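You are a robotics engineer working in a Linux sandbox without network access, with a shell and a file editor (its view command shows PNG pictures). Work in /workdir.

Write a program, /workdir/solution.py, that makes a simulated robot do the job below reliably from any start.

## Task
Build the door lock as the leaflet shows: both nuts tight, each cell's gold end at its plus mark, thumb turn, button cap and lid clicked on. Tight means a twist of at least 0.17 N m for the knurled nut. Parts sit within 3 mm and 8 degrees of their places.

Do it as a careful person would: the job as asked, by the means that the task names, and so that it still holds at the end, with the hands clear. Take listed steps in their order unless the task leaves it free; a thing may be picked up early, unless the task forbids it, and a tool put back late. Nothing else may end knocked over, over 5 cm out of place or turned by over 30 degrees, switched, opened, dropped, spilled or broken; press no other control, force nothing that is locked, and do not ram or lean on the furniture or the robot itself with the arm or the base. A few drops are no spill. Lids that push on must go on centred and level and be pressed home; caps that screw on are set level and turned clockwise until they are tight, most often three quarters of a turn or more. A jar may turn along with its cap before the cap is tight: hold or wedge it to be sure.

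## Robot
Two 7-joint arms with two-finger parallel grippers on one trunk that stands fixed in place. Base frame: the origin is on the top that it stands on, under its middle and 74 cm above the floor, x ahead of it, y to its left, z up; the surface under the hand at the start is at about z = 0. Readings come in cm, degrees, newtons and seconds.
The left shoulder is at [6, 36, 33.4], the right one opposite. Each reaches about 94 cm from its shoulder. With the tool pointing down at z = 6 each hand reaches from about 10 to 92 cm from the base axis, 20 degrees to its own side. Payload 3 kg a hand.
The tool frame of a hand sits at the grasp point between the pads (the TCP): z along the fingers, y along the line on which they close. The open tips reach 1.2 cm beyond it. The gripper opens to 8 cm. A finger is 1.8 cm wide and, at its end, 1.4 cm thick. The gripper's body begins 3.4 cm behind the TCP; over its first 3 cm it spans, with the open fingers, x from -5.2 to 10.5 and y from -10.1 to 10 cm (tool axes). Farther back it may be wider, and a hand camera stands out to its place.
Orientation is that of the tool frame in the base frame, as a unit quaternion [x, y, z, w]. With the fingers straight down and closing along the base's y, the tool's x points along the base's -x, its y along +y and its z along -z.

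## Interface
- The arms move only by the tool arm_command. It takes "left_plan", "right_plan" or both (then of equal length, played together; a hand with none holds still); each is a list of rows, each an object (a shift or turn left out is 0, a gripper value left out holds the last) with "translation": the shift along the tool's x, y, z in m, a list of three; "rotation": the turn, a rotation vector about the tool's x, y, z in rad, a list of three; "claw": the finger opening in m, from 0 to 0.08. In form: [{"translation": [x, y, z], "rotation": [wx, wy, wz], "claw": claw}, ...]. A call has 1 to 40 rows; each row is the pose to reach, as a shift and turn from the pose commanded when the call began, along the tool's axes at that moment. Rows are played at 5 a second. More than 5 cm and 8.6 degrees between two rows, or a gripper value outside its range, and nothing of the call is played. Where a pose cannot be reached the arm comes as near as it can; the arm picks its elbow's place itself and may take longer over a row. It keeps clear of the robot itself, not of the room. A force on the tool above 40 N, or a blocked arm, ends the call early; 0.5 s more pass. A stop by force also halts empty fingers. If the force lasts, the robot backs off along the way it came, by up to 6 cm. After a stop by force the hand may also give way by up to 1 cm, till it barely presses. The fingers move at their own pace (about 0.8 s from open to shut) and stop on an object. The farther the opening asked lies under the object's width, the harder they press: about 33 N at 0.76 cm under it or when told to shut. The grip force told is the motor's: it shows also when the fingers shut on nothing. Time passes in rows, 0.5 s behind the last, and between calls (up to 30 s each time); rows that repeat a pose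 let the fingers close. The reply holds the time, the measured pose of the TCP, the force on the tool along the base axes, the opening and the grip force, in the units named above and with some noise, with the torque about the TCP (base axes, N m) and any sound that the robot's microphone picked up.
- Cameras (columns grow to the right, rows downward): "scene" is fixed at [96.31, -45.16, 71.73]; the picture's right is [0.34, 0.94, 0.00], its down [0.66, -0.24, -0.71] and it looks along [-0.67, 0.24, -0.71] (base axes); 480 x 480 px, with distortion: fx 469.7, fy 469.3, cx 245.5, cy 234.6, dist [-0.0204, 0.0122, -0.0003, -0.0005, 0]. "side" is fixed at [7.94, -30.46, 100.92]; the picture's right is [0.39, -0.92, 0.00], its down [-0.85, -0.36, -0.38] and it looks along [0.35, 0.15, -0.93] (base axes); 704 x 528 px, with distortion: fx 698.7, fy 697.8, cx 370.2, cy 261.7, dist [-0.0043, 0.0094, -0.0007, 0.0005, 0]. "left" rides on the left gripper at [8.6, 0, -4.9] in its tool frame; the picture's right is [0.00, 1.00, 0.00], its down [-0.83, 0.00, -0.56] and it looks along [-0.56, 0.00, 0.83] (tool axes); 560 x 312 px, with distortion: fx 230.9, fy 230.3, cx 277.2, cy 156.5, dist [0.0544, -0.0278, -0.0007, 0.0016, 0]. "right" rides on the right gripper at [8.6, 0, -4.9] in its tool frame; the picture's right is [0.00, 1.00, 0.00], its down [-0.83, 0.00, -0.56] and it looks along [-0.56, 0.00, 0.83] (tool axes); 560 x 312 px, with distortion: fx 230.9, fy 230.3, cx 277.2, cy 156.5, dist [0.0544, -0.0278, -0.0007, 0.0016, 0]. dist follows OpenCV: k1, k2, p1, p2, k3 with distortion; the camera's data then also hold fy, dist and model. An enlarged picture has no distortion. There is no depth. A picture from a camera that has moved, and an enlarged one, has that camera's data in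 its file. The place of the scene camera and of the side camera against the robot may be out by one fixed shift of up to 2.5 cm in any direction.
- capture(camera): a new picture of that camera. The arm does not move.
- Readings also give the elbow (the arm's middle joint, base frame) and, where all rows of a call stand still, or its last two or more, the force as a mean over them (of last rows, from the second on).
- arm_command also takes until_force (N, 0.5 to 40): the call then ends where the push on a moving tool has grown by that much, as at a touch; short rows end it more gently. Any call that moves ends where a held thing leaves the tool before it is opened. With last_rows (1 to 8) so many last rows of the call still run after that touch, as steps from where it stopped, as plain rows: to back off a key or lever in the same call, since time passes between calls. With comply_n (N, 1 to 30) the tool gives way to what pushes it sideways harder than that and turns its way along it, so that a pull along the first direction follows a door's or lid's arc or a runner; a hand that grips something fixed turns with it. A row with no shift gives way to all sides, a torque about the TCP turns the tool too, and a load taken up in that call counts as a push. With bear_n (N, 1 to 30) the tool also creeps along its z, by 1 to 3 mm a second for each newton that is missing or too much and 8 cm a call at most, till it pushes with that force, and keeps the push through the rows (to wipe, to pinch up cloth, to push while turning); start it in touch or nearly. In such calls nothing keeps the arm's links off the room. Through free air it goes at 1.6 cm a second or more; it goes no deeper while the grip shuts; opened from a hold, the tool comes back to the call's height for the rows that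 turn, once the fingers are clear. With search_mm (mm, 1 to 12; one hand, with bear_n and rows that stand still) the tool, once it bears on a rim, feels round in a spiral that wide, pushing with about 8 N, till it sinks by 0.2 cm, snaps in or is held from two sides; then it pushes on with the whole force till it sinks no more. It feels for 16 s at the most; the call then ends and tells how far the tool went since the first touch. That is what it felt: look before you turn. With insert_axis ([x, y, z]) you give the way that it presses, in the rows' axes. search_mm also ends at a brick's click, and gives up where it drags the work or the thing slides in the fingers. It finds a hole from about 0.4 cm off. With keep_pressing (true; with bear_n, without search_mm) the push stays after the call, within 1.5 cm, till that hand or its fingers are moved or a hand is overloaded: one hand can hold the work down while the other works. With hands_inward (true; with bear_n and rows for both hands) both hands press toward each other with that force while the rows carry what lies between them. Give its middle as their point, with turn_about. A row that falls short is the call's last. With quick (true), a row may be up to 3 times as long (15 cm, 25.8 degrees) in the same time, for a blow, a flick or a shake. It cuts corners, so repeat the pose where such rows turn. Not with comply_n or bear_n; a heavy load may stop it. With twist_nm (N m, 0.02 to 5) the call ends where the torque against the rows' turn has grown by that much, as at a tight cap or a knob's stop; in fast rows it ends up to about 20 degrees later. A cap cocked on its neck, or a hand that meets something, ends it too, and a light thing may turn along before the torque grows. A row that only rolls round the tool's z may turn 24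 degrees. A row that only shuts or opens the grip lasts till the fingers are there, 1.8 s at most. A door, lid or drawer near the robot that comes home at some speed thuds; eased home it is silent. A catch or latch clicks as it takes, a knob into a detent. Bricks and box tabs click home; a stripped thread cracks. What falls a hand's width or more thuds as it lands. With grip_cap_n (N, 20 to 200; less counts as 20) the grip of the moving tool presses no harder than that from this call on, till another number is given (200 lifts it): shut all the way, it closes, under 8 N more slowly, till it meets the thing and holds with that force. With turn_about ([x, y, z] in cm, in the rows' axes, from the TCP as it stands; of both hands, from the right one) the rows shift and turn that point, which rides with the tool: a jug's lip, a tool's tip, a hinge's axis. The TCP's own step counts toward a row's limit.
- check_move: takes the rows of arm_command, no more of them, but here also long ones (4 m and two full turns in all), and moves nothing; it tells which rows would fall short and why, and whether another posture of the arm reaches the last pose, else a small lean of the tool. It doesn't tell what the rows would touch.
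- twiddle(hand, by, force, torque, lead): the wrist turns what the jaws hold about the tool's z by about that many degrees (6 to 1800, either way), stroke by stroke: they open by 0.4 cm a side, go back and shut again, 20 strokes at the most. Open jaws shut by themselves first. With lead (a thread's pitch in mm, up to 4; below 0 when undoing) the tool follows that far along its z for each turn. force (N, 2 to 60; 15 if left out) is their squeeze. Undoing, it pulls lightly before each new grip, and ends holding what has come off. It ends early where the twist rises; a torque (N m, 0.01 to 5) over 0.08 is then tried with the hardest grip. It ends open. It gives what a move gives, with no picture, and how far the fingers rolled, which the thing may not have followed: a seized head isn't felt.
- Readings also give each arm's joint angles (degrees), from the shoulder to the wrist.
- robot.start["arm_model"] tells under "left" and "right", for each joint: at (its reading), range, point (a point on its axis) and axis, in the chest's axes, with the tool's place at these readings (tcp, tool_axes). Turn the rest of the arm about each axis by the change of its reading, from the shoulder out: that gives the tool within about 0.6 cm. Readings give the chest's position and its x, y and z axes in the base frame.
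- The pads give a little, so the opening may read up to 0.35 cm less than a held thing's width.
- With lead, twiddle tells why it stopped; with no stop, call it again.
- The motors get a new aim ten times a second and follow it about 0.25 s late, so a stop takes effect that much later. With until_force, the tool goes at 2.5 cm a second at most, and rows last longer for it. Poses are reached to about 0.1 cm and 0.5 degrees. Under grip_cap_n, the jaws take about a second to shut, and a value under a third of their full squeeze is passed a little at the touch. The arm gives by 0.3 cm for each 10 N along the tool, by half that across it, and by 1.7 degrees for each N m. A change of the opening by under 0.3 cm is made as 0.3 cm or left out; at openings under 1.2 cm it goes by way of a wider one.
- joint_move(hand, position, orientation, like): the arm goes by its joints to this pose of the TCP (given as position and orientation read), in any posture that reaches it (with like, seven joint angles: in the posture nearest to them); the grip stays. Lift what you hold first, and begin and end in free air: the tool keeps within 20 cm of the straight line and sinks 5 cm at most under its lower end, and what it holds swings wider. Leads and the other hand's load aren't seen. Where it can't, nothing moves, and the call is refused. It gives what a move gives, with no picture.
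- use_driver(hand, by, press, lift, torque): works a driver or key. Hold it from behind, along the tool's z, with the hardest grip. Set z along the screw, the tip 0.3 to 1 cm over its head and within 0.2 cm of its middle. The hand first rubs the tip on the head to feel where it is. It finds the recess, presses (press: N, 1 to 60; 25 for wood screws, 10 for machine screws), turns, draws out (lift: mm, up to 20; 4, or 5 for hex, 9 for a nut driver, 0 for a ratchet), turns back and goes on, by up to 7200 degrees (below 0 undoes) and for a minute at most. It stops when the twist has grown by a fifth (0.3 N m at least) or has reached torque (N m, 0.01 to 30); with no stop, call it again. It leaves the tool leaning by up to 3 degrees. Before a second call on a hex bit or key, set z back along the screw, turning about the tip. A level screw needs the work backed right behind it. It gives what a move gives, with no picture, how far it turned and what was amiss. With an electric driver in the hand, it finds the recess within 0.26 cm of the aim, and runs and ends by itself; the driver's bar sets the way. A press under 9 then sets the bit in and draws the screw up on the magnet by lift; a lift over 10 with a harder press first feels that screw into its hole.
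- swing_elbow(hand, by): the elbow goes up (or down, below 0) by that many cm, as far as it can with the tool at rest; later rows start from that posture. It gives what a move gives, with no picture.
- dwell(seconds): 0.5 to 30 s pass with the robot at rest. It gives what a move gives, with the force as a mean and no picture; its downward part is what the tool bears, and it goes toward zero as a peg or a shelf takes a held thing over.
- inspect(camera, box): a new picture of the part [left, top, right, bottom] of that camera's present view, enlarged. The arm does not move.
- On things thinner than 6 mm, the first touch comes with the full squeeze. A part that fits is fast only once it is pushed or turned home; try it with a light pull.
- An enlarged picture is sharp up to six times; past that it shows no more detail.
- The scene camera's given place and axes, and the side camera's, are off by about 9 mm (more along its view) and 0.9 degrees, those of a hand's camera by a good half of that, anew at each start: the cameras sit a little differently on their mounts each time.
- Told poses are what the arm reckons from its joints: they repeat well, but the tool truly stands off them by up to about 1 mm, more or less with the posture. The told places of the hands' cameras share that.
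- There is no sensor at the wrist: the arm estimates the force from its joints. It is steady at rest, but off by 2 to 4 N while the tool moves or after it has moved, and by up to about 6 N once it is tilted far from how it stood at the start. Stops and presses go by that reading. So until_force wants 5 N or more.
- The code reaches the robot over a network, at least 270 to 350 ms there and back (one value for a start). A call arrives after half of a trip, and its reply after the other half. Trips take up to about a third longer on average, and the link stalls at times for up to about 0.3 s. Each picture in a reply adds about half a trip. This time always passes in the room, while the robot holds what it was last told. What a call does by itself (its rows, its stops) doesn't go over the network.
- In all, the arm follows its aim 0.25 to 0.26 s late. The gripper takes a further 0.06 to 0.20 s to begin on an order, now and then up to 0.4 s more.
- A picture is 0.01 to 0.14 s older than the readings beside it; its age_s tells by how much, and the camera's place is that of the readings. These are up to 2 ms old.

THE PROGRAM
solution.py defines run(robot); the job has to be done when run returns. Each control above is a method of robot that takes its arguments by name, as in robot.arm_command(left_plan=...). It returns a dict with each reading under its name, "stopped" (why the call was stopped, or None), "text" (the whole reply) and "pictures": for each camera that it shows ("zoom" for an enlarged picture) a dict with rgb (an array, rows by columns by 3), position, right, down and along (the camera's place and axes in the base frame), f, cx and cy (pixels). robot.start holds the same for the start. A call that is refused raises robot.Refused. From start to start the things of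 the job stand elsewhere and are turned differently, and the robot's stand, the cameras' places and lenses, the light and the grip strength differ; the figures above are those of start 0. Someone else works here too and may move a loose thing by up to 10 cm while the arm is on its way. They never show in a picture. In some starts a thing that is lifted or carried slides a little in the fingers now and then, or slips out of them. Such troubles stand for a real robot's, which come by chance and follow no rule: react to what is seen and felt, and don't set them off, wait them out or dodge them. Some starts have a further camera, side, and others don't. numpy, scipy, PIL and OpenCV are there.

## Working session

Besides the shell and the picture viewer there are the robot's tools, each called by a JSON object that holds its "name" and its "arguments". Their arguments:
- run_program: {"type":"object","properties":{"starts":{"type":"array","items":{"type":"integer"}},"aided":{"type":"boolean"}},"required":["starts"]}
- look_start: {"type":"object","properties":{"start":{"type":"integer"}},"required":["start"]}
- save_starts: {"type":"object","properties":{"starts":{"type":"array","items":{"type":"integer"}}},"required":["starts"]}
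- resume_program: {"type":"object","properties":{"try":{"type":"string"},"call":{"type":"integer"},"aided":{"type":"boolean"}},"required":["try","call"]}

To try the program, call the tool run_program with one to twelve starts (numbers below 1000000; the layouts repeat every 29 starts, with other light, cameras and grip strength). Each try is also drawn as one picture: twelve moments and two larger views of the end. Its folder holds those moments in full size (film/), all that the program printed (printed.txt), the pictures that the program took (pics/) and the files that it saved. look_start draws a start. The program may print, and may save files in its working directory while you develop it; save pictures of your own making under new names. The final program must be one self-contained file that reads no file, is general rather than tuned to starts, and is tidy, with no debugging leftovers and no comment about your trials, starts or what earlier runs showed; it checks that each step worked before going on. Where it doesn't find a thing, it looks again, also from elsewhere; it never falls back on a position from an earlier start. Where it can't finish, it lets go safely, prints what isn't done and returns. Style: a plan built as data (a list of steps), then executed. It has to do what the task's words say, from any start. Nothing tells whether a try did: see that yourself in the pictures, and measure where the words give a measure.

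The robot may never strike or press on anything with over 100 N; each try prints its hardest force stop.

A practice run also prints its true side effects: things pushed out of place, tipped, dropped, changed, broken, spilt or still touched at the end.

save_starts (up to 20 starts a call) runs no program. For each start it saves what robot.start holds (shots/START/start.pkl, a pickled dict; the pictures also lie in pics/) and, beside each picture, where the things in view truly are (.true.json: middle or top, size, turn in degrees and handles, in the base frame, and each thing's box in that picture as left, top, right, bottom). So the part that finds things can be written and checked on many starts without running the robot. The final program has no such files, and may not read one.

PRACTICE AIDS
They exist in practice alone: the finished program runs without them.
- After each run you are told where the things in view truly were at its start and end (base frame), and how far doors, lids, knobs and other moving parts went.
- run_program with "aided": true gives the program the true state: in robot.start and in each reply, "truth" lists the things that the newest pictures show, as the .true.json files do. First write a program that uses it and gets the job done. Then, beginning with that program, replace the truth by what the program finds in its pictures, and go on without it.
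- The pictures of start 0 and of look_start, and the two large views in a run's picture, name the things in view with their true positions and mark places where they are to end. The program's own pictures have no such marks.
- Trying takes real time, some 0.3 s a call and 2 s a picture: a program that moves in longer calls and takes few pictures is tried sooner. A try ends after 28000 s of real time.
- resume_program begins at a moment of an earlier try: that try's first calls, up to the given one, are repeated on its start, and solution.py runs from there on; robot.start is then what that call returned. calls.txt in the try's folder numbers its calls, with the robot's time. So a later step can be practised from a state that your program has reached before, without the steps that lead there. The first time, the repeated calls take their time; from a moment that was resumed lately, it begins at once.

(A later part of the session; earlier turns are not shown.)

```bash
cd /workdir && cat src/g_carry.py; cat t_epi.py exp/drops.py exp/dev.py
```

```text
# ---------------------------------------------------------------- choosing hand, grip and posture

@dataclass
class Reach:
    """How a hand comes down to a part that stands, or is to stand, at `part`, and how far it can roll there."""
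    cost: float
    part: np.ndarray
    above: np.ndarray = None
    opening: float = 0.0
    roll: float = 0.0


@dataclass(eq=False)
class Carry:
    """One way to take a thing up and set it down. `hold` is the tool's pose in the thing's frame.

    A hand that cannot come right over the thing comes down `side` off it, and a closing finger sweeps the thing in.
    """
    cost: float
    hand: str
    thing: Thing
    hold: np.ndarray
    width: float
    take: Reach
    side: float = 0.0
    put: Reach = None
    direct: bool = False
    clicks: int = 0
    turned: float = 0.0


def raised(T, height):
    """The tool drawn back to this height, along its own axis unless that is too flat."""
    back = -T[:3, 2]
    way = np.r_[back[:2] / max(back[2], norm(back[:2])), 1]
    return shift(*way * (height - T[2, 3])) @ T


def lowest(tool, boxes):
    return tool[2, 3] + np.minimum(boxes[:, 0] * tool[2, :3], boxes[:, 1] * tool[2, :3]).sum(1).min()


def hand_gap(tool, boxes, points):
    """The least gap between the hand's boxes and the points or the table."""
    local = apply(inv(tool), points)
    local = local[(np.abs(local) < 13).all(1)]
    out = np.maximum(boxes[:, None, 0] - local, local - boxes[:, None, 1])
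    return min((norm(out.clip(0)) + out.max(-1).clip(None, 0)).min(initial=9), 3 * lowest(tool, boxes))


def holding(grip, yaw, lean=0.0, back=0.0):
    """The tool's pose in the frame of a thing on the table: leant, set back, and raised till the tips clear the table."""
    tool = pose(grip.centre, yaw) @ shift(back) @ POINTING_DOWN @ turn(y=lean) @ shift(z=grip.depth - TIP)
    return shift(z=max(0, 0.22 - lowest(tool, hand_boxes(grip.width + 1.8)[3:]))) @ tool


@cache
def holds(kind, grip, lean, back):
    """The tool's poses for a grip and slant in which the pads still meet the full width, and the hand meets nothing else."""
    def span(tool):
        x, y, z = apply(inv(tool), kind.skin).T
        between_pads = y[(np.abs(x) < 0.8) & (z < TIP - 0.2)]
        return np.ptp(between_pads) if len(between_pads) else 0

    found = []
    for yaw in (yaw for yaw in grip.yaws if yaw < kind.period):
        tools = (shift(z=up) @ holding(grip, yaw, lean, back) for up in np.arange(0, 0.8, 0.1))
        tool = next((tool for tool in tools if hand_gap(tool, hand_boxes(grip.width + 0.7), kind.skin) > 0.1), None)
        if tool is not None and span(tool) > max(span(holding(grip, yaw)) - 0.05, grip.width - 0.4):
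            found.append(tool)
    return found


# Ways to come at a thing, the plainest first: lean, set back, and the share of the spare opening that is swept.
SLANTS = ((0, 0, 0), (15, 0, 0), (0, 0.45, 0), (15, 0.45, 0), (25, 0, 0), (25, 0.6, 0), (35, 0, 0), (35, 0.5, 0), (25, 1.2, 0),
          (45, 0, 0), (45, 0.5, 0), (0, 0, 1), (15, 0, 1), (25, 0, 1), (53, 0, 0), (53, 0.5, 0), (35, 0, 1), (45, 0, 1))


def either_way(lean, back, sweep):
    return sorted({(way * lean, way * back, side) for way in (1, -1) for side in (sweep, -sweep)})


class Planner:
    def __init__(self, room, bench):
        self.room, self.bench = room, bench
        self.failed = []

    def shun(self, carry):
        """Makes later plans differ from one that did not work."""
        self.failed += [(carry.hand, reach.part @ carry.hold) for reach in (carry.take, carry.put)]

    def descent(self, hand, tool, height):
        """The cost of the best way straight down to a tool pose, and the postures at its start and end."""
        best = np.inf, None, None
        if len(self.room.choices(hand, tool)[0]):
            choices, costs = self.room.choices(hand, raised(tool, height))
            for q, cost in zip(choices[:18:3], costs[:18:3]):
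                if cost < best[0] - 1:
                    way = follow(hand, q, tool, 3)
                    best = min(best, (self.room.strain(hand, way).max(), q, way[-1]), key=lambda option: option[0])
        return best

    def free_roll(self, hand, q, tool, boxes, points):
        """How far the hand can roll on from a posture, in steps of ROUND."""
        angles = np.arange(0, 151, ROUND)
        strains = self.room.strain(hand, q + np.outer(angles, np.eye(7)[6]))
        free = [strain < np.inf and hand_gap(tool @ turn(z=a), boxes, points) > 0.1 for a, strain in zip(angles, strains)]
        return ROUND * ((free + [False]).index(False) - 1)

    def reach(self, hand, thing, at, hold, width, spares, sink=0.0, side=0.0):
        """The best Reach to a thing at a pose, among the turns in which the thing looks the same.

        A thing that is to `sink` on a thread needs room for the hand to roll, down to that depth.
        """
        points = self.bench.skin(at[:3, 3], 12 + abs(side), [thing])
        swept, hold = apply(hold @ shift(y=side) @ inv(hold), thing.kind.skin), hold @ shift(y=side)
        best = Reach(np.inf, at)
        for yaw in np.arange(0, 360, thing.kind.period if tilt_of(at) < 3 else 360):
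            part = at @ pose(yaw=yaw)
            if side and cdist(apply(part, swept[::3]), points).min(initial=1) < 0.3:
                continue
            gaps = [hand_gap(part @ hold, hand_boxes(width + spare, width), points) for spare in spares]
            spare, gap = next(((s, g) for s, g in zip(spares, gaps) if g > 0.4), (spares[-1], gaps[-1]))
            crowding = 0.6 / gap + (spare < spares[0]) if gap > 0.03 else np.inf
            crowding += 4 * sum(h == hand and norm(untwist(inv(T) @ part @ hold) * [8, 8, 8, 1, 1, 1]) < 25 for h, T in self.failed)
            if crowding + 2 < best.cost:
                (cost, above, down), roll = self.descent(hand, part @ hold, thing.kind.lift + 2 * abs((part @ hold)[2, 0])), 0
                if sink and cost + crowding < best.cost:
                    roll = self.free_roll(hand, down, shift(z=-sink) @ part @ hold, hand_boxes(width + spare), points)
                    cost += 500 / roll - 3 if roll > 40 else np.inf
                if cost + crowding < best.cost:
                    best = Reach(cost + crowding, part, above, width + spare, roll)
        return best

    def takes(self, thing, at, grips, slants, hands=HANDS):
        """Every way to take a thing up from a pose, as Carry with no place to go."""
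        found = []
        for grip, (lean, back, sweep), hand in itertools.product(grips, slants, hands):
            side = sweep * (3.5 - grip.width / 2)
            for hold in holds(thing.kind, grip, lean, back):
                take = self.reach(hand, thing, at, hold, grip.width, (8 - grip.width,) if side else (1.8, 1.2, 0.7), side=side)
                if take.cost < np.inf:
                    extra = abs(lean) / 8 + 2 * abs(back) + abs(side) + 2 * (grip is not thing.kind.grips[0])
                    found.append(Carry(take.cost + extra, hand, thing, hold, grip.width, take, side))
        return sorted(found, key=lambda carry: carry.cost)

    def deliver(self, takes, goal, sink=0.0):
        """The best of these ways to take a thing that also sets it down at the goal."""
        best = None
        for take in takes:
            if best is None or take.cost + 2 < best.cost:
                put = self.reach(take.hand, take.thing, goal, take.hold, take.width, (0.9, 0.5), sink)
                if take.cost + put.cost < (np.inf if best is None else best.cost):
                    best = replace(take, cost=take.cost + put.cost, put=put)
        return best

    def fitting(self, step, seat):
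        """The hands, grips and slants with which a part can be brought to its seat; the hand leans only where it must."""
        thing = Thing(step.kind, seat)
        for leans in [(0,)] if step.finish else [(0,), (15, -15)]:
            ways = [(hand, grip, (lean, 0, 0)) for hand in HANDS for grip in thing.kind.grips for lean in leans if grip.fits
                    and any(self.reach(hand, thing, seat, hold, grip.width, (0.5,), step.sink).cost < np.inf
                            for hold in holds(thing.kind, grip, lean, 0))]
            if ways:
                return ways
        return []

    def direct(self, step, thing, at, seat, ways):
        """A Carry from a pose straight to the seat."""
        takes = [take for hand, grip, slant in ways for take in self.takes(thing, at, [grip], [slant], [hand])]
        carry = self.deliver(sorted(takes, key=lambda carry: carry.cost), seat, step.sink)
        return carry and replace(carry, direct=True)

    def shut_in(self, step, earlier):
        """The loose parts for a step that no hand could take with ease once the earlier steps are done."""
        base = self.bench.first(BASE)
        grown = Planner(self.room, Bench([base, *(Thing(done.kind, base.at @ done.seat) for done in earlier)]))
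        return [thing for thing in self.bench.loose(step.kind) if not thing.fallen
                and not any(grown.takes(thing, thing.at, thing.kind.grips, either_way(*slant)) for slant in SLANTS[:4])]

    def free_spots(self, thing, margin=2):
        """Clear places on the table near the base, the best for both hands first."""
        base = self.bench.first(BASE).at
        spots = apply(base, list(itertools.product(range(-42, 43, 3), range(-15, 19, 3), [0])))
        others = self.bench.skin(base[:3, 3], 70, [thing])
        clear = np.minimum(cdist(spots[:, :2], others[::3, :2]).min(1), spots[:, 0] - 18) - thing.kind.radius
        awkward = sum(np.abs(norm((spots - s)[:, :2]) - 50) for s in SHOULDER.values()) / 6 - np.minimum(clear, 6)
        chosen = []
        for k in np.argsort(awkward):
            if clear[k] > margin and all(norm(spots[k] - spot) > 7 for spot in chosen):
                chosen.append(spots[k])
        return chosen

    def relay(self, step, thing, seat, ways):
        """A Carry to a free place from which the thing can be taken to its seat."""
        found = []
        for slant in SLANTS:
            found += self.takes(thing, thing.at, thing.kind.grips, either_way(*slant))
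            takes, best = sorted(found, key=lambda carry: carry.cost)[:6], None
            if takes and takes[0].cost > 11 + slant[0] / 5 and slant != SLANTS[-1]:
                continue
            for count, spot in enumerate(self.free_spots(thing)[:12] if takes else []):
                for yaw in np.arange(0, thing.kind.period, 45):
                    there = pose(spot, yaw + yaw_of(seat))
                    first = self.deliver(takes, there)
                    if first and (best is None or first.cost + 6 < best.cost):
                        second = self.direct(step, thing, there, seat, ways)
                        if second and (best is None or first.cost + second.take.cost < best.cost):
                            best = replace(first, cost=first.cost + second.take.cost)
                if best and best.cost < 16 + 3 * count:
                    break
            if best:
                return best
            found = [take for take in found if take not in takes]
        return None

    def tipped(self, take):
        """The pose over the origin in which a thing held like this is best let go to come upright, and its cost."""
        options = []
        for lean in range(-32, 65, 4):
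            tool = tool_at((0, 0, 0), 0, lean)
            at = tool @ inv(take.hold)
            bottom = apply(at, take.thing.kind.points)[:, 2].min()
            height = max(-bottom, 0.3 - lowest(tool, hand_boxes(take.width + 1)))
            fall = 4 * (bottom + height) + 2 * (apply(at, take.thing.kind.middle)[2] + height)
            options.append((tilt_of(at @ take.thing.kind.rest) / 3 + fall + abs(lean) / 20, shift(*-at[:2, 3], height) @ at))
        return min(options, key=lambda option: option[0])

    def righting(self, thing):
        """A Carry to a free place that turns a fallen thing as far toward upright as the table lets the hand lean."""
        slants = [(lean, back * np.sign(lean), 0) for lean in (-24, -15, 15, 30, 40) for back in (0, -0.4)]
        takes = self.takes(thing, thing.at, thing.kind.grips, [(0, 0, 0), *slants])
        options = sorted(((take, *self.tipped(take)) for take in takes), key=lambda option: option[0].cost / 3 + option[1])
        spots = self.free_spots(thing, 5)[:8]
        for take, _, at in options[:12]:
            carries = list(filter(None, (self.deliver([take], pose(spot, yaw) @ at)
                                         for spot in spots for yaw in range(0, 360, 45))))
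            if carries:
                return min(carries, key=lambda carry: carry.cost)
        return None

    def clearing(self, thing):
        """A Carry that takes a thing from an awkward place to a free one, by any grip that holds it."""
        takes = []
        for slant in SLANTS:
            takes += self.takes(thing, thing.at, thing.kind.grips, either_way(*slant))
            if any(take.cost < 13 + slant[0] / 5 for take in takes):
                break
        return self.aside(min(takes, key=lambda take: take.cost)) if takes else None

    def bettering(self, step, thing, seat, ways):
        """A Carry that leaves a thing easier to take to its seat."""
        if not thing.fallen:
            return self.relay(step, thing, seat, ways)
        return not thing.perched and self.righting(thing) or self.clearing(thing)

    def aside(self, carry):
        """The same Carry, to a free place on the table or else back to where it began."""
        spots = self.free_spots(carry.thing)
        ways = (self.deliver([replace(carry, cost=0)], pose(spot, yaw))
                for spot in spots for yaw in np.arange(0, carry.thing.kind.period, 90))
        return next(filter(None, ways), replace(carry, put=carry.take))
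import sys,glob,re,ast,numpy as np
for d in sorted(glob.glob(f'/workdir/runs/{int(sys.argv[1]):03d}_*')):
    T=open(d+'/trace.txt').read().splitlines(); cur=None; out=[]
    for l in T:
        m=re.match(r'(\d+): *(.*)',l)
        if not m: continue
        c,t=m.groups()
        if t.startswith('DROPPED'):
            if cur is None: cur=[c,t.split('[')[0][8:].strip()+':']
            else: cur.append('D')
        elif cur is None: continue
        elif t.startswith('study'):
            t=t.replace('np.float64','')
            m=re.match(r"study (.*?) \[.*?\] (\d) (None|\(\(.*?\), \[.*?\], \d+\)) (\[.*?\]) (\[.*\])$",t); f=ast.literal_eval(m[3]); tr=ast.literal_eval(m[5])
            if f:
                e=min([np.linalg.norm(np.array(f[1])-x[0]) for x in tr] or [99]); cur.append(('S' if e<1.1 else 'X')+f'@{c}'*(e>=1.1 and sum(x[0]=='X' for x in cur)<1))
            else: cur.append('n'+f'@{c}'*(sum(x[0]=='n' for x in cur)<1))
        elif t.startswith('=='): cur.append({'direct':'d','relay':'>','righting':'^','clearing':'v'}[re.search('direct|relay|righting|clearing',t)[0]])
        elif t.startswith('!!') and 'look there' not in t and 'test drop' not in t:
            cur.append('!'+{'it is not under':'u','the hand met so':'m','the fingers did':'f','it does not lie':'l','it does not go ':'g','there is no roo':'r','it lies askew i':'a'}.get(t[12:27],'s' if 'sent' in t else '?'))
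        elif t.startswith(('seated','GAVEUP')):
            s=re.sub(r'(\S+(?: \S+){0,3}?)(?: \1){2,}',r'(\1)*',' '.join(cur)); out.append(s[:110]+(' OK' if t[0]=='s' else f' FAIL@{c}')); cur=None
    print(d.split('_')[-1]); [print('   ',o) for o in out]

_fit_in=Builder.fit_in; _dropped=set(); _rng=np.random.default_rng()
def _drop(self,step):
    if id(step) in _dropped or _rng.random()>(0.45 if step.kind in (CELL,NUT) else 0.8):
        _dropped.add(id(step)); return _fit_in(self,step)
    _dropped.add(id(step)); carry=self.carry; arm=self.arms[carry.hand]; self.go(arm,carry.put.above)
    for _ in range(30):
        if _rng.random()<0.35: goal=shift(*_rng.normal(0,.5,2),_rng.uniform(step.entry-step.stop+1.5,6+step.entry/2))@carry.put.part@carry.hold
        else:
            xy=apply(self.base.at,[_rng.uniform(-11,11),_rng.uniform(-6.5,6.5),0]); goal=shift(*(xy-arm.aim[:3,3])[:2])@arm.aim
        if arm.can_reach(goal): break
    else: goal=arm.aim
    arm.line(goal,1.5); trace('TESTDROP',step.kind.name,apply(inv(self.base.at),arm.at[:3,3]))
    arm.grip(min(8,carry.width+1.5)); self.rise(arm)
    raise Trouble('test drop')
Builder.fit_in=_drop
_do=Builder.do
def _do2(self,step):
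    try: _do(self,step)
    except Impasse as e:
        trace('GAVEUP',step.kind.name,str(e)); print('GAVEUP',step.kind.name,e)
        if step.kind is COVER: raise
        lost=[t for t in self.bench.things if t.perched]
        for t in lost: self.bench.things.remove(t)
        for part in PARTS: PARTS[part]-=self.bench.lacks(part)
        self.bench.gaps.clear()
Builder.do=_do2
_search=Station.search
def _short(self,kinds,around):
    if self.surveyed:
        for arm in (self.go_look(np.array([*around,0.7]),(d,)) for d in (35,)): self.notice(arm)
    else: _search(self,kinds,around)
Station.search=_short

import pickle, time as _time, traceback
LOG=[]; NOTE=['']; CALLS=[0]
def said(link): return ' | '.join(l for l in link.readings['text'].split('\n') if not l.startswith(('t:','left_','right_','chest','left joints','right joints')))[:700]
def _f(a):
    if isinstance(a,np.ndarray): return '['+' '.join(f'{x:.2f}' for x in a.ravel())+']'
    return f'{a:.2f}' if isinstance(a,(float,np.floating)) else str(a)
_TR=open('trace.txt','w')
def trace(*a): print(f'{CALLS[0]}:',*map(_f,a),file=_TR,flush=True); NOTE[0]=a[0]
_call=Link.call; SAID=['']
def _logged(self,control,**k):
    CALLS[0]+=1
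    try: r=_call(self,control,**k)
    except Refusal as e:
        CALLS[0]-=1; trace('REFUSED',control,str(e)[-70:],np.array(k.get('position',[0.])),np.array(k.get('like',[0.]))); raise
    SAID[0]=said(self)+' '+str({n:r.get(n) for h in HANDS if h+'_plan' in k for n in (h+'_position',h+'_force',h+'_joint angles')})
    if r.get('heard') or r.get('stopped') and 'as much as was asked' not in str(r['stopped']): trace('   >>',control,r.get('heard'),str(r.get('stopped'))[:200])
    for c,p in r.get('pictures',{}).items():
        LOG.append(dict(call=CALLS[0],cam=k.get('camera'),box=k.get('box'),pic=dict(p,rgb=cv2.imencode('.png',p['rgb'])[1]),read={a:b for a,b in self.readings.items() if a not in('pictures','arm_model')},state=STATE()))
    return r
Link.call=_logged
B=[None]; TALL=[None]
_moved=LEAFLET_STAND.moved
def _mv(T): TALL[0]=T; return _moved(T)
LEAFLET_STAND.moved=_mv
def STATE():
    b=B[0]
    return b and dict(things=[(t.kind.name,t.at.copy(),t.fitted,t.kind.rest.tolist() if t.perched else t.kind.part.lies.index(t.kind)) for t in b.bench.things],mount={h:a.mount.copy() for h,a in b.arms.items()},leaflet=1,tall=TALL[0])
def save(): pickle.dump(LOG,open('log.pkl','wb'))
_KIND={'dead bolt':BOLT,'round buzzer':BUZZER,'worm motor':MOTOR,'large gear':LARGE_GEAR,'small gear':SMALL_GEAR,'circuit board':BOARD,'lock cover':COVER,'teal cell':CELL,'knurled nut':NUT,'thumb turn':TURN,'red button cap':CAP,'battery lid':LID}
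def truth_things(robot):
    out={}
    for t in robot.start['truth']:
        if t['name'] in _KIND:
            k=_KIND[t['name']]; z=t['centre'][2]-t['size'][2]/2; T=pose((*t['centre'][:2],z if z>.12 else 0),t['yaw'])
            out[tuple(t['centre'])]=Thing(k,T@shift(-1.12) if k is MOTOR else T)
    return list(out.values())
def true_now(link,kind):
    out=[]
    for t in link.readings.get('truth',[]):
        if _KIND.get(t['name']) is kind.part:
            T=pose(t['centre'],t['yaw'])@shift(z=-t['size'][2]/2); out.append((T@shift(-1.12) if kind is MOTOR else T,t.get('tilt',0)))
    return out
def truth_of(link,part): return [(t['centre'],t['tilt'] if 'tilt' in t else 0) for t in link.readings.get('truth',[]) if _KIND.get(t['name']) is part]
def truly(link,kind,at):
    c=true_now(link,kind)
    if not c: return ''
    T,tilt=min(c,key=lambda T:norm((T[0]-at)[:3,3])); d=(at-T)[:3,3]
    return f"{'TRUE' if norm(d)<1.2 else 'FALSE'} {_f(d)} {wrap(yaw_of(at)-yaw_of(T),kind.period):.0f} tilt {tilt}"
def _tinit(self,*a): Exception.__init__(self,*a); trace('   !! trouble:',*a,*([SAID[0]] if 'where it was sent' in a[0] or 'met something' in a[0] else []))
Trouble.__init__=_tinit
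```

```bash
cd /workdir && sed -i "s/\*(e>=1.1 and sum(x\[0\]=='X' for x in cur)<1)/*bool(e>=1.1 and sum(x[0]=='X' for x in cur)<1)/" t_epi.py && python t_epi.py 37
```

```text
start0
    171 cell: S d !u n@207 n n X@237 (v !u X)* v !u n S d OK
    582 buzzer: S v d OK
    676 board: S v (d !g)* d !s D d !g d !g FAIL@1786
    1838 motor: S (v !m)* v d OK
    1988 large gear: n@2008 n n S v d OK
    2127 small gear: n@2142 n n S v ^ ^ d OK
    2291 cover: S v d OK
    2558 nut: S v d OK
    2738 button cap: ^ !l ^ > d OK
    2837 thumb turn: ^ !? D ^ d OK
start1
    141 cell: S v d OK
    218 cell: > d OK
    308 bolt: S ^ !m n@356 X@365 v !f v !u X v !u (n)* ^ !m (n)* ^ !m n (X v !u)* (n)* ^ !m ^ !m ^ !l X v !u X v ! FAIL@815
    832 board: n@847 (n)* S (n)* S ^ n S ^ !? (^)* d OK
    1240 motor: S v d OK
    1335 small gear: S n@1360 n S FAIL@1379
    1423 cover: n@1435 S v !s D S v d OK
    1547 nut: d OK
    1774 nut: X@1788 v !u d D S S v d OK
    2000 button cap: S v ^ ^ d OK
    2151 thumb turn: ^ d OK
    2215 lid: S v d OK
start14
    301 cell: S v !m v d OK
    425 bolt: ^ !m ^ !m ^ ^ n@523 ^ > !l > d OK
    641 board: S v d OK
    745 large gear: S v !r v ^ d OK
    881 small gear: S v d OK
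    957 cover: (S v)* n@1125 (S v)* !s D (S v)* FAIL@1444
start17
    186 cell: S v d !l d OK
    315 cell: n@328 X@337 v !f v !u (n)* X v !u (n)* > !? D S > d OK
    548 cell: S v > d D S v !f v !u S S FAIL@679
    709 buzzer: S ^ !? D ^ !? D !s S (^)* !r ^ !? D ^ (^ !s)* FAIL@897
start2
start23
    248 bolt: ^ > !s D > d D S v d OK
    423 board: S v d OK
    493 motor: n@509 X@519 v !u (n)* S (n)* S FAIL@607
    621 large gear: S n@657 (n)* FAIL@715
    764 cover: S v d OK
    863 nut: S v d OK
    1250 button cap: S v !u S v (!s)* n@1310 n ^ ^ > d OK
    1439 thumb turn: S v (^)* !s D ^ FAIL@1833
    1852 lid: S v d OK
start24
    114 cell: S v > d OK
    307 buzzer: S S FAIL@337
    404 board: S v d OK
    477 motor: S v d OK
    556 large gear: S v ^ !u ^ !u ^ (d !g)* d OK
    1243 nut: S v !s d OK
    1503 nut: S v ^ ^ d OK
    1715 button cap: ^ > d OK
start25
    98 cell: S v d OK
    175 cell: S v d OK
    338 cell: S v > d OK
    451 buzzer: ^ !? ^ ^ !l ^ d OK
    563 bolt: > d !s D n@615 X@624 v !u X (v !f)* (v !u X)* v !f (v !u X)* v !u FAIL@960
    1006 board: S v d OK
    1081 motor: S S v !m S FAIL@1147
    1164 large gear: (d !g)* d OK
    1688 small gear: ^ ^ d OK
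    1786 cover: (S v)* !s D (S v)* FAIL@2267
start26
    263 cell: X@276 > d OK
    385 buzzer: S ^ d OK
    483 bolt: n@508 n n d OK
    669 large gear: n@694 (n)* ^ !l X@751 v !u X v !u X v !m v !u X v !u (n)* S v d OK
    993 cover: S v !u S v d OK
    1098 nut: S v > d OK
    1596 button cap: S v ^ ^ > d OK
    1741 thumb turn: ^ ^ d OK
    1837 lid: X@1853 (S v !u)* X S v !u S v !u S v d OK
start28
    200 cell: S v d !l d OK
    306 cell: n@321 S (v !f)* FAIL@496
    512 buzzer: S d OK
    563 bolt: S v !f v !u ^ !l X@632 v !u n@654 n X v !u X v !u X v !f v !u n X v !u X v !u n X v !u X v !u X v !f FAIL@977
    993 board: S v !a > d OK
    1277 small gear: S v d OK
    1371 cover: S n@1384 (n)* v (n)* d OK
    1966 button cap: S S FAIL@1989
    2037 thumb turn: X@2055 v !u ^ > d OK
    2160 lid: S v ^ !l d !g d OK
start3
    98 cell: S v !s D S v !f v !u S v d !? D X@210 d OK
    283 cell: S v d OK
    354 cell: > d OK
    471 buzzer: S v d OK
    541 bolt: > !s D > d OK
    648 board: S v d OK
    736 motor: n@752 (n)* ^ !m ^ ^ > d OK
    911 large gear: S v !u S v d OK
    1050 small gear: n@1064 (n)* ^ !l ^ !r ^ ^ > d OK
    1224 cover: (S v)* !a S v !s D S v S v FAIL@1705
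start5
    247 cell: S n@261 (n)* d OK
    668 buzzer: n@683 (n)* X@710 (n)* v !u n X X v !f v !u X v !u n n S v !u (n)* v !m v !u S (n)* X n S FAIL@1072
    1086 bolt: X@1100 n@1100 (n)* v !u X v !u X v !f (v !u X)* v !f v !u X v !u S (n)* d OK
    1553 board: S v d OK
    1663 large gear: ^ d OK
    1978 nut: S v d OK
    2125 button cap: n@2137 (n)* FAIL@2284
    2300 thumb turn: (^ !s)* FAIL@2492
    2510 lid: S v d OK
```

```bash
cd /workdir && cat src/e_vision.py
```

```text
# ---------------------------------------------------------------- finding things by their colours
# A colour is a range of brightness, red and blue (logs, against green), all taken against the table top's colour.
# The table top itself is greener in shadow and paler where it shines.

COLOURS = {
    'black': ((-9, -1.05), (-0.35, 0.3), (-0.3, 0.3)),
    'dark': ((-9, -0.3), (-0.35, 0.3), (-0.3, 0.3)),
    'grey': ((-0.9, 0.3), (0.0, 0.2), (0.1, 0.3)),
    'steel': ((-0.85, 0.9), (0.02, 0.22), (0.03, 0.26)),
    'white': ((-0.15, 0.9), (0.08, 0.24), (-0.02, 0.18)),
    'paper': ((-0.9, 0.9), (0.08, 0.26), (-0.05, 0.18)),
    'gold': ((-1.7, 0.8), (0.12, 0.48), (-1.6, -0.14)),
    'wood': ((-0.9, 0.5), (0.24, 0.55), (-0.5, -0.12)),
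    'orange': ((-1.9, 0.5), (0.5, 1.5), (-2.2, -0.35)),
    'red': ((-1.4, 0.3), (0.5, 1.9), (-0.25, 0.2)),
    'teal': ((-1.4, 0.2), (-1.4, -0.3), (0.05, 0.35)),
    'blue': ((-1.8, 0.2), (-1.3, -0.1), (0.45, 1.2)),
    'board': ((-2.3, -0.15), (-1.7, -0.12), (-0.8, 0.0)),
}
TABLE_PALENESS = ((-1.5, -0.8, -0.3, 0, 0.35), (-0.1, -0.065, -0.035, 0, 0.07))


def shade(picture, colour):
    """How well each pixel has this colour, from 0 to 1."""
    if not picture.shades:
        logs = np.log(cv2.GaussianBlur(picture.rgb.astype(np.float32), (0, 0), 0.6) + 4)
        few = logs[::3, ::3].reshape(-1, 3)
        green = few[:, 1] - (few[:, 0] + few[:, 2]) / 2
        top = few[(green > 0.07) & (green < 0.3) & (few[:, 1] > 4.2)]
        logs -= np.median(top, axis=0) if len(top) > 0.03 * len(few) else np.log([150, 172, 152])
        light, red, blue = logs.mean(2), logs[..., 0] - logs[..., 1], logs[..., 2] - logs[..., 1]
        glare = picture.shades['glare'] = ((picture.rgb[..., 0].astype(np.float32) - 228) / 12).clip(0, 1)
        picture.shades['tones'] = light, red, blue
        dark = np.clip(-light, 0, 1.5)
        pale = (red + blue) / 2 - np.interp(light, *TABLE_PALENESS)
        picture.shades['table'] = np.min([(0.07 - pale) / 0.03, (pale + 0.09 + 0.08 * dark) / 0.04, (light + 1.4) / 0.4,
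                                          (0.12 + 0.06 * dark - np.abs(red - blue + 0.015)) / 0.04, (0.48 - light) / 0.1,
                                          1 - glare], axis=0).clip(0, 1)
    if colour not in picture.shades:
        tones, table = picture.shades['tones'], picture.shades['table']
        beyond = [np.maximum(lo - value, value - hi) / soft
                  for value, (lo, hi), soft in zip(tones, COLOURS[colour], (0.3, 0.06, 0.06))]
        own = (1 - np.max(beyond, axis=0)).clip(0, 1)
        if colour == 'black':
            own = np.maximum(own, 0.65 * shade(picture, 'dark'))
        else:
            own = np.maximum(own, 0.25) * (1 - 0.9 * table)
        if colour in ('gold', 'steel', 'white'):
            warm = colour == 'gold' and tones[1] - tones[2] > 0.14
            own = np.maximum(own, picture.shades['glare'] * (0.6 + 0.25 * warm))
        picture.shades[colour] = own
    return picture.shades[colour]


@cache
def probes(kind):
    """Points by colour on what shows of a kind from above, places that ring it, and the points of its rim next to them."""
    cell = kind.radius / 50
    corner = kind.points.min(0)[:2] - 22 * cell
    size = ((np.ptp(kind.points, axis=0)[1::-1]) / cell).astype(int) + 45
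    grid = np.stack(np.meshgrid(*map(np.arange, size[::-1])), -1) * cell + corner
    which, top = np.zeros(size, np.uint8), np.zeros(size)
    for k, solid in enumerate(kind.solids):
        up = solid.planes if solid.facing is None else np.array([np.r_[solid.facing, -solid.facing @ solid.points[0]]])
        up = up[up[:, 2] > 0.05]
        rim = cv2.convexHull(((solid.points[:, :2] - corner) / cell * 16).astype(np.int32))
        height = np.min(-(grid @ up[:, :2].T + up[:, 3]) / up[:, 2], axis=-1, initial=99)
        shows = (cv2.fillConvexPoly(0 * which, rim, 1, shift=4) > 0) & (height > top - 0.02) & (height < 99)
        which[shows], top[shows] = k + 1, height[shows]
    surface = np.dstack([grid, top])

    def spread(mask, count):
        cells = np.argwhere(mask)
        chosen, gap = [0], norm(cells - cells[0])
        while len(chosen) < min(count, len(cells)):
            chosen.append(gap.argmax())
            gap = np.minimum(gap, norm(cells - cells[chosen[-1]]))
        return tuple(cells[chosen].T)

    inner = {}
    for colour in sorted({s.colour for s in kind.solids} - {''}):
        mask = np.isin(which, [k + 1 for k, s in enumerate(kind.solids) if s.colour == colour])
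        depth = ndimage.distance_transform_edt(mask) * cell
        if depth.max() > 0.15:
            count = int(np.clip(np.sqrt(mask.sum()) / 2.5, 4, 30))
            inner[colour] = surface[spread(depth >= min(0.15 + kind.radius / 30, 0.6 * depth.max()), count)]
    away, nearest = ndimage.distance_transform_edt(which == 0, return_indices=True)
    ring = spread(np.abs(away - min(0.25 / cell + 2, 20)) < 1, 24)
    return inner, grid[ring], surface[tuple(nearest)][ring]


def match(picture, kind, places, z=0.0):
    """How well the picture shows this kind standing at each place (x, y, yaw), from 0 to 1."""
    view = inv(picture.at).astype(np.float32)
    c, s = (f(np.radians(places[:, 2:])).astype(np.float32) for f in (np.cos, np.sin))
    x, y = places[:, :1].astype(np.float32), places[:, 1:2].astype(np.float32)

    def turned(p):
        p = p.astype(np.float32)
        return c * p[:, 0] - s * p[:, 1], s * p[:, 0] + c * p[:, 1]

    def seen(image, p, height):
        dx, dy = turned(p)
        world = np.stack([x + dx, y + dy, 0 * dx + z + height], -1, dtype=np.float32)
        uv = picture.pixels(world @ view[:3, :3].T + view[:3, 3]).astype(np.float32)
        return np.vstack([cv2.remap(image, part, None, cv2.INTER_LINEAR)
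                          for part in np.array_split(uv, 1 + len(uv) // 30000)]).mean(1)

    inner, ring, rim = probes(kind)
    fresh = 1 - 0.6 * picture.known * (z < 1 and kind is not CELL)
    shares = [seen(shade(picture, colour) * fresh, p, p[:, 2]) for colour, p in inner.items()]
    weights = np.sqrt([len(p) for p in inner.values()])
    inside = np.exp(np.average(np.log(np.array(shares) * 0.9 + 0.1), axis=0, weights=weights))
    if z > 1:
        return inside
    dx, dy = turned(ring - rim[:, :2])
    behind = dx * (picture.at[0, 3] - x) + dy * (picture.at[1, 3] - y) < 0
    around = seen(np.maximum(shade(picture, 'table'), 0.9 * picture.known), ring, rim[:, 2] * behind)
    return inside * (0.15 + 0.85 * around ** 2)


def spot(picture, kind, middle, reach, count=1, yaws=None, z=0.0, usable=None):
    """The best matches (score, pose) of a kind that stands at height z within reach of a point."""
    step = max(0.25, kind.radius / 9)
    line = np.arange(-reach, reach + step / 2, step)
    grid = np.stack(np.meshgrid(line, line), -1).reshape(-1, 2) + np.asarray(middle)[:2]
    inner = probes(kind)[0]
    colour = min(inner, key=lambda name: (name in ('white', 'steel', 'grey', 'paper', 'gold'), -len(inner[name])))
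    key = inner[colour][norm(inner[colour] - inner[colour].mean(0)).argmin()]
    local = apply(inv(picture.at), np.c_[grid, np.full(len(grid), z + key[2])])
    uv = picture.pixels(local)
    ahead = picture.inside(uv) & (local[:, 2] > 3)
    seeds = grid[ahead][shade(picture, colour)[tuple(np.rint(uv[ahead, ::-1]).astype(int).T)] > 0.55]
    if usable:
        seeds = seeds[usable(np.c_[seeds, np.full(len(seeds), z + key[2])])]
    seeds = seeds[::1 + len(seeds) // 2500]
    places = np.vstack([np.c_[seeds - pose(yaw=yaw)[:2, :2] @ key[:2], np.full(len(seeds), yaw)]
                        for yaw in (np.arange(0, kind.period, ROUND) if yaws is None else yaws)])
    found = []
    scores = match(picture, kind, places, z) if len(places) else np.zeros(0)
    while len(found) < count + 1 and len(scores) and scores.max() > 0.2:
        best = places[scores.argmax()]
        scores[norm(places[:, :2] - best[:2]) < min(kind.radius, 1.2 + kind.radius / 4)] = 0
        for scale in (1, 0.5, 0.25):
            near = best + scale * np.array(list(itertools.product(
                step * np.arange(-2, 3) / 2, step * np.arange(-2, 3) / 2, [0] if kind.period == ROUND else [-8, -4, 0, 4, 8])))
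            value = match(picture, kind, near, z)
            best = np.average(near, axis=0, weights=np.exp((value - value.max()) / 0.01))
        found.append((float(value.max()), pose((*best[:2], z), best[2])))
    return sorted(found, key=lambda item: -item[0])


# ---------------------------------------------------------------- fitting a shape to the edges in pictures

def outline(picture, solids, T, hiding):
    """Points on the edges that should show, and the edges' normals in the picture."""
    view = inv(picture.at) @ T
    eye = inv(view)[:3, 3]
    points, normals = [np.zeros((0, 3))], [np.zeros((0, 2))]
    for solid in solids:
        local = apply(view, solid.points)
        toward = eye - solid.points[0]
        if not solid.sharp or local[:, 2].min() < 0.5 or solid.facing is not None and toward @ solid.facing < 0.15 * norm(toward):
            continue
        flat = local[:, :2] / local[:, 2:] * picture.focal
        first = cv2.convexHull(flat.astype(np.float32), returnPoints=False)[:, 0]
        second = np.roll(first, -1)
        run = flat[second] - flat[first]
        ends = np.r_[0, np.cumsum(norm(run))]
        at = np.arange(2, ends[-1], max(4, ends[-1] / 250))
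        side = np.searchsorted(ends, at) - 1
        share = ((at - ends[side]) / norm(run[side]))[:, None]
        points.append(solid.points[first[side]] * (1 - share) + solid.points[second[side]] * share)
        normals.append(run[side, ::-1] * [1, -1] / norm(run[side])[:, None])
    points, normals = np.vstack(points), np.vstack(normals)
    local = apply(view, points)
    keep = picture.inside(picture.pixels(local), 4) & (norm(local[:, :2]) < 1.5 * local[:, 2])
    keep[keep] = ~blocked(eye, points[keep], solids)
    keep[keep] = ~blocked(picture.at[:3, 3], apply(T, points[keep]), hiding)
    return points[keep], normals[keep]


def nearest_edges(picture, uv, normals, reach):
    """The offsets along the normals of the best edges within `reach` pixels, and their contrast."""
    pitch = max(0.5, reach.max() / 30)
    lag = max(1, round(1 / pitch))
    steps = np.arange(-int(reach.max() / pitch) - lag - 1, int(reach.max() / pitch) + lag + 2) * pitch
    along = normals[:, ::-1] * [-1, 1]
    profile = sum(sample(picture.light, (uv + k * along)[:, None] + steps[:, None] * normals[:, None]) for k in (-1, 0, 1)) / 3
    rise, contrast = (norm(p[:, 2 * lag:] - p[:, :-2 * lag]) for p in (profile, tone(profile)))
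    steps = steps[lag:-lag]
    peaks = contrast[:, 1:-1] * (rise[:, 1:-1] >= rise[:, :-2]) * (rise[:, 1:-1] > rise[:, 2:])
    peaks *= np.abs(steps[1:-1]) <= reach[:, None]
    best = np.argmax(np.sqrt(peaks) * np.exp(-(steps[1:-1] / reach[:, None]) ** 2), axis=1)
    rows = np.arange(len(uv))
    before, top, after = (rise[rows, best + k] for k in range(3))
    between_steps = (0.5 * (before - after) / np.minimum(before - 2 * top + after, -1e-9)).clip(-0.5, 0.5)
    return steps[best + 1] + pitch * between_steps, peaks[rows, best]


def fit(views, solids, guess, spread, reach=0.3, start=None):
    """The pose that lays a shape on the edges of the views (picture, solids in the way), and the share of edges found.

    `spread` tells how far the pose may be off the guess, along and about the shape's axes.
    """
    T = guess if start is None else start
    trust = 1 / np.square(np.array(spread, float))
    found = 0.0
    for span in np.geomspace(reach, 0.06, 3 + int(np.log2(reach / 0.06) * 1.5)):
        slopes, misses, weights, scales, hits = [], [], [], [], []
        for picture, hiding in views:
            points, normals = outline(picture, solids, T, hiding)
            if len(points) < 8:
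                continue
            view = inv(picture.at) @ T
            local = apply(view, points)
            uv, size = picture.pixels(local), local[:, 2] / picture.focal[0]
            offset, contrast = nearest_edges(picture, uv, normals, np.maximum(span / size, 1.6))
            moves = [picture.pixels(apply(view @ twist(v), points)) - uv for v in 1e-3 * np.eye(6)]
            slopes.append(np.array([(m * normals).sum(1) * size / 1e-3 for m in moves]).T)
            misses.append(offset * size)
            scales.append(np.maximum(span / 3.5, 0.6 * size))
            hits.append(contrast > 0.6)
            weights.append(hits[-1] * np.minimum(contrast / 2, 1) * min(1, 150 / len(points)) / (0.03 ** 2 + size ** 2 / 2))
        if not slopes:
            return T, 0.0
        J, miss, weight, scale, hit = (np.concatenate(a) for a in (slopes, misses, weights, scales, hits))
        step, off = np.zeros(6), untwist(inv(guess) @ T)
        for ease in (3, 2, 1.5, 1, 1, 1):
            w = weight / (1 + ((miss - J @ step) / (ease * scale)) ** 2) ** 2
            step = np.linalg.solve(J.T @ (J * w[:, None]) + np.diag(trust), J.T @ (w * miss) - trust * off)
        T = T @ twist(step)
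        found = float(np.mean(hit & (np.abs(miss - J @ step) < scale + 0.02)))
    return T, found


def likeness(picture, kind, at):
    """How well the colours show this kind at about this pose."""
    near = np.array([*at[:2, 3], yaw_of(at)]) + 0.15 * np.array(list(itertools.product((-1, 0, 1), (-1, 0, 1), [0])))
    return match(picture, kind, near, at[2, 3]).max()


def marks_shown(picture, kind, at):
    """How many of the holes and dots that a kind turns to the camera stand out there, less those that do not."""
    count = 0
    for mark in placed([s for s in kind.solids if s.facing is not None and not s.colour], at):
        middle = mark.points.mean(0)
        toward = picture.at[:3, 3] - middle
        if toward @ mark.facing > 0.4 * norm(toward):
            inner, outer = (np.median(sample(picture.light, picture.project(middle + scale * (mark.points - middle))[None]).sum(-1))
                            for scale in (0.5, 1.6))
            count += 1 if abs(np.log((inner + 0.003) / (outer + 0.003))) > 0.35 else -1
    return count


def identify(view, kinds, guess, known):
    """Which of the kinds the view shows at about the guess, and its level pose; None if it shows none of them.

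    The kind and pose that account for the most edges win; the first kind, at the guess, has a start, and needs
    less proof if it is `known` to have lain there.
    """
    picture, found = view[0], []
    for kind in kinds:
        slack = 0.05 if kind.part is kind else 4
        best = 0
        for start in [guess] * (kind is kinds[0]) + [at for _, at in spot(picture, kind, guess[:3, 3], 1.5, z=guess[2, 3])]:
            for doubt in kind.doubts:
                at, edges = fit([view], kind.solids, start @ doubt, (0.8, 0.8, 0.03 + slack / 40, slack, slack, 8), 0.5)
                colours, count = likeness(picture, kind, at) + 0.2, len(outline(picture, kind.solids, at, view[1])[0])
                best = max(best, edges * colours)
                LAST.append((kind, edges, edges * colours, at, count))
                expected = kind is kinds[0] and abs(wrap(yaw_of(at) - yaw_of(guess), kind.period)) < 30
                ease = 0.75 if known and expected and norm((at - guess)[:2, 3]) < 0.8 else 1
                if edges > 0.8 or (edges * colours > ease * (0.6 if kind.part in (BUZZER, TURN) else 0.38)
                                   and edges > (0.52 if kind.radius < 3 else 0.4)):
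                    yaw = yaw_of(guess) + wrap(yaw_of(at) - yaw_of(guess), kind.period)
                    weight = count * (edges - 0.5 + 0.07 * expected) * colours * 1.5 ** np.sign(marks_shown(picture, kind, at))
                    found.append((weight, kind, pose((*at[:2, 3], guess[2, 3]), yaw)))
            if best > 0.75:
                break
    return max(found, key=lambda item: item[0])[1:] if found else None


LAST = []


# ---------------------------------------------------------------- finding a part that lies anyhow

TILTS = (np.eye(4), turn(x=24), turn(x=-24), turn(y=24), turn(y=-24))


class Scan:
    """A picture made ready for trying a shape at all points of a grid at once, to within `slack`."""
    SHRINK, WAYS = 3, 8

    def __init__(self, picture, grid, slack):
        self.picture = picture
        self.size = np.array([picture.width, picture.height]) // self.SHRINK
        u, v = (picture.project(grid) // self.SHRINK).clip(0, self.size - 1).astype(int).T
        self.index = v * self.size[0] + u
        dx, dy = (cv2.Sobel(tone(picture.light), -1, *order) / 4 for order in ((1, 0), (0, 1)))
        whole = np.hypot(norm(dx), norm(dy)) + 1e-6
        width = 2 * round(slack * picture.focal[0] / norm(grid.mean(0) - picture.at[:3, 3])) + 1
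        spot_of_slack = cv2.getStructuringElement(cv2.MORPH_ELLIPSE, (width, width))
        self.maps = {colour: self.shrunk(shade(picture, colour)) for colour in COLOURS}
        for way in range(self.WAYS):
            across = norm(dx * np.cos(way * np.pi / self.WAYS) + dy * np.sin(way * np.pi / self.WAYS))
            strength = ((across - 0.4) / 1.2).clip(0, 1) * (across / whole) ** 16
            self.maps[way] = self.shrunk(cv2.dilate(cv2.blur(strength, (3, 3)), spot_of_slack))

    def shrunk(self, image):
        small = cv2.resize(image.astype(np.float32), tuple(self.size), interpolation=cv2.INTER_AREA)
        return np.pad(small, self.size[::-1, None])

    def scores(self, kind, at):
        """How well edges and colours show a kind, turned as at this pose, with its middle at each point of the grid."""
        def mean(names, points):
            offsets = np.rint((self.picture.project(apply(at, points)) - middle) / self.SHRINK).astype(int)
            total = sum(self.maps[name][v:v + height, u:u + width]
                        for name, (u, v) in zip(names, (offsets + self.size).clip(0, 2 * self.size)))
            return total / len(points)

        (width, height), middle = self.size, self.picture.project(apply(at, kind.middle))
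        points, normals = outline(self.picture, kind.solids, at, [])
        ways = np.rint(np.arctan2(normals[:, 1], normals[:, 0]) / np.pi * self.WAYS).astype(int) % self.WAYS
        few = slice(None, None, 1 + len(points) // 60)
        inner = probes(kind)[0]
        colours = np.exp(np.average([np.log(0.1 + 0.9 * mean(itertools.repeat(colour), p)) for colour, p in inner.items()],
                                    axis=0, weights=np.sqrt([len(p) for p in inner.values()])))
        return (mean(ways[few], points[few]) * colours).ravel()[self.index]


def proof(views, kind, at):
    """The share of a kind's edges that the views show at about this pose, its colours there, and the number of edges."""
    found = []
    for view in views:
        picture = view[0]
        seen, edges = fit([view], kind.solids, at, (0.1, 0.1, 0.1, 1, 1, 1), 0.12)
        inner = probes(kind)[0]
        shares = [sample(shade(picture, colour), picture.project(apply(seen, p))[None]).mean() for colour, p in inner.items()]
        colours = np.exp(np.average(np.log(np.array(shares) * 0.9 + 0.1), weights=np.sqrt([len(p) for p in inner.values()])))
        found.append((edges, colours, len(outline(picture, kind.solids, seen, view[1])[0])))
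    edges, colours, counts = np.array(found).T
    return (*np.average([edges, colours], axis=1, weights=counts + 1), counts.mean())


def discover(views, part, middle, reach, solids):
    """The kind and pose in which views from several sides show a part near a point, among solids; None if they do not."""
    step = max(0.25, part.radius / 12)
    line = np.arange(-reach, reach, step)
    grid = np.stack(np.meshgrid(line, line, np.arange(0.3, 10, step)), -1).reshape(-1, 3)
    grid = grid[norm(grid[:, :2]) < reach] + [*middle[:2], 0]
    grid = grid[depth_in(grid, solids) < 0]
    scans = [Scan(picture, grid, step * 0.7) for picture, _ in views]
    starts = []
    for kind, tilt in itertools.product(part.lies, TILTS):
        for yaw in np.arange(0, kind.period if tilt is TILTS[0] else 360, 15 if tilt is TILTS[0] else 30):
            at = pose(middle, yaw) @ tilt @ shift(*-kind.middle)
            scores = sum(scan.scores(kind, at) for scan in scans) / len(scans)
            starts.append((scores.max() * (1 if tilt is TILTS[0] else 0.95), kind, shift(*grid[scores.argmax()] - middle) @ at))
    found = []
    for score, kind, at in sorted(starts, key=lambda start: -start[0])[:40]:
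        centre = shift(*kind.middle)
        at = fit(views, placed(kind.solids, inv(centre)), at @ centre, (0.6, 0.6, 0.6, 15, 15, 15), 0.5)[0] @ inv(centre)
        core = apply(at, kind.core)
        sunk = np.mean((depth_in(core, solids) > 0.1) | (core[:, 2] < -0.1))
        edges, colours, count = proof(views, kind, at)
        LAST.append((kind, edges, colours, at, count, sunk, score))
        if sunk < 0.1 and edges * (colours + 0.2) > 0.45:
            found.append((count * (edges - 0.4) * (colours + 0.2), kind, at))
    return max(found, key=lambda item: item[0])[1:] if found else None


# ---------------------------------------------------------------- how a hand's camera sits on its mount

def mount_by_fingers(picture, opening, mount=None):
    """The camera's offset from its told pose that lays the fingers on their edges in the picture."""
    tool, marks = picture.tool, finger_marks(opening)
    if mount is None:
        offsets = np.stack(np.mgrid[-1.6:1.6:33j, -1.6:1.6:33j, -2.6:2.6:27j], -1).reshape(-1, 1, 3)
        picture.at, tones = tool @ MOUNT, tone(picture.light)
        points, normals = (a[::3] for a in outline(picture, marks, tool, []))
        uv = picture.pixels(apply(inv(MOUNT), points) - offsets)
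        rise = norm(sample(tones, uv + 1.5 * normals) - sample(tones, uv - 1.5 * normals))
        pads, backs = (picture.pixels(apply(inv(MOUNT), np.vstack([(m.points + m.points.mean(0)) / 2 for m in marks[k::2]]))
                                      - offsets) for k in (0, 1))
        contrast = sample(tones[..., 1], backs).min(1) - sample(tones[..., 1], pads).max(1)
        mount = shift(*offsets[(np.minimum(rise, 4).mean(1) + np.minimum(contrast, 2) / 2).argmax(), 0])
    picture.at = tool @ MOUNT @ mount
    seen, found = fit([(picture, [])], marks, tool, (1, 1, 1, 0.01, 0.01, 2), 0.15)
    return inv(MOUNT) @ inv(seen) @ picture.at, found


def mount_by_base(picture, base):
    """The camera's offset with its tilt and height set right, given the pose in which it sees the base."""
    fingers = shift(*apply(picture.tool, [0.9, 0, 0.3]))
    level = pose(yaw=yaw_of(base)) @ inv(base)
    level[:3, 3] = 0
    right = fingers @ level @ inv(fingers)
    sight = (fingers - picture.at)[:3, 3]
    return inv(picture.tool @ MOUNT) @ shift(*-sight / sight[2] * (right @ base)[2, 3]) @ right @ picture.at
```

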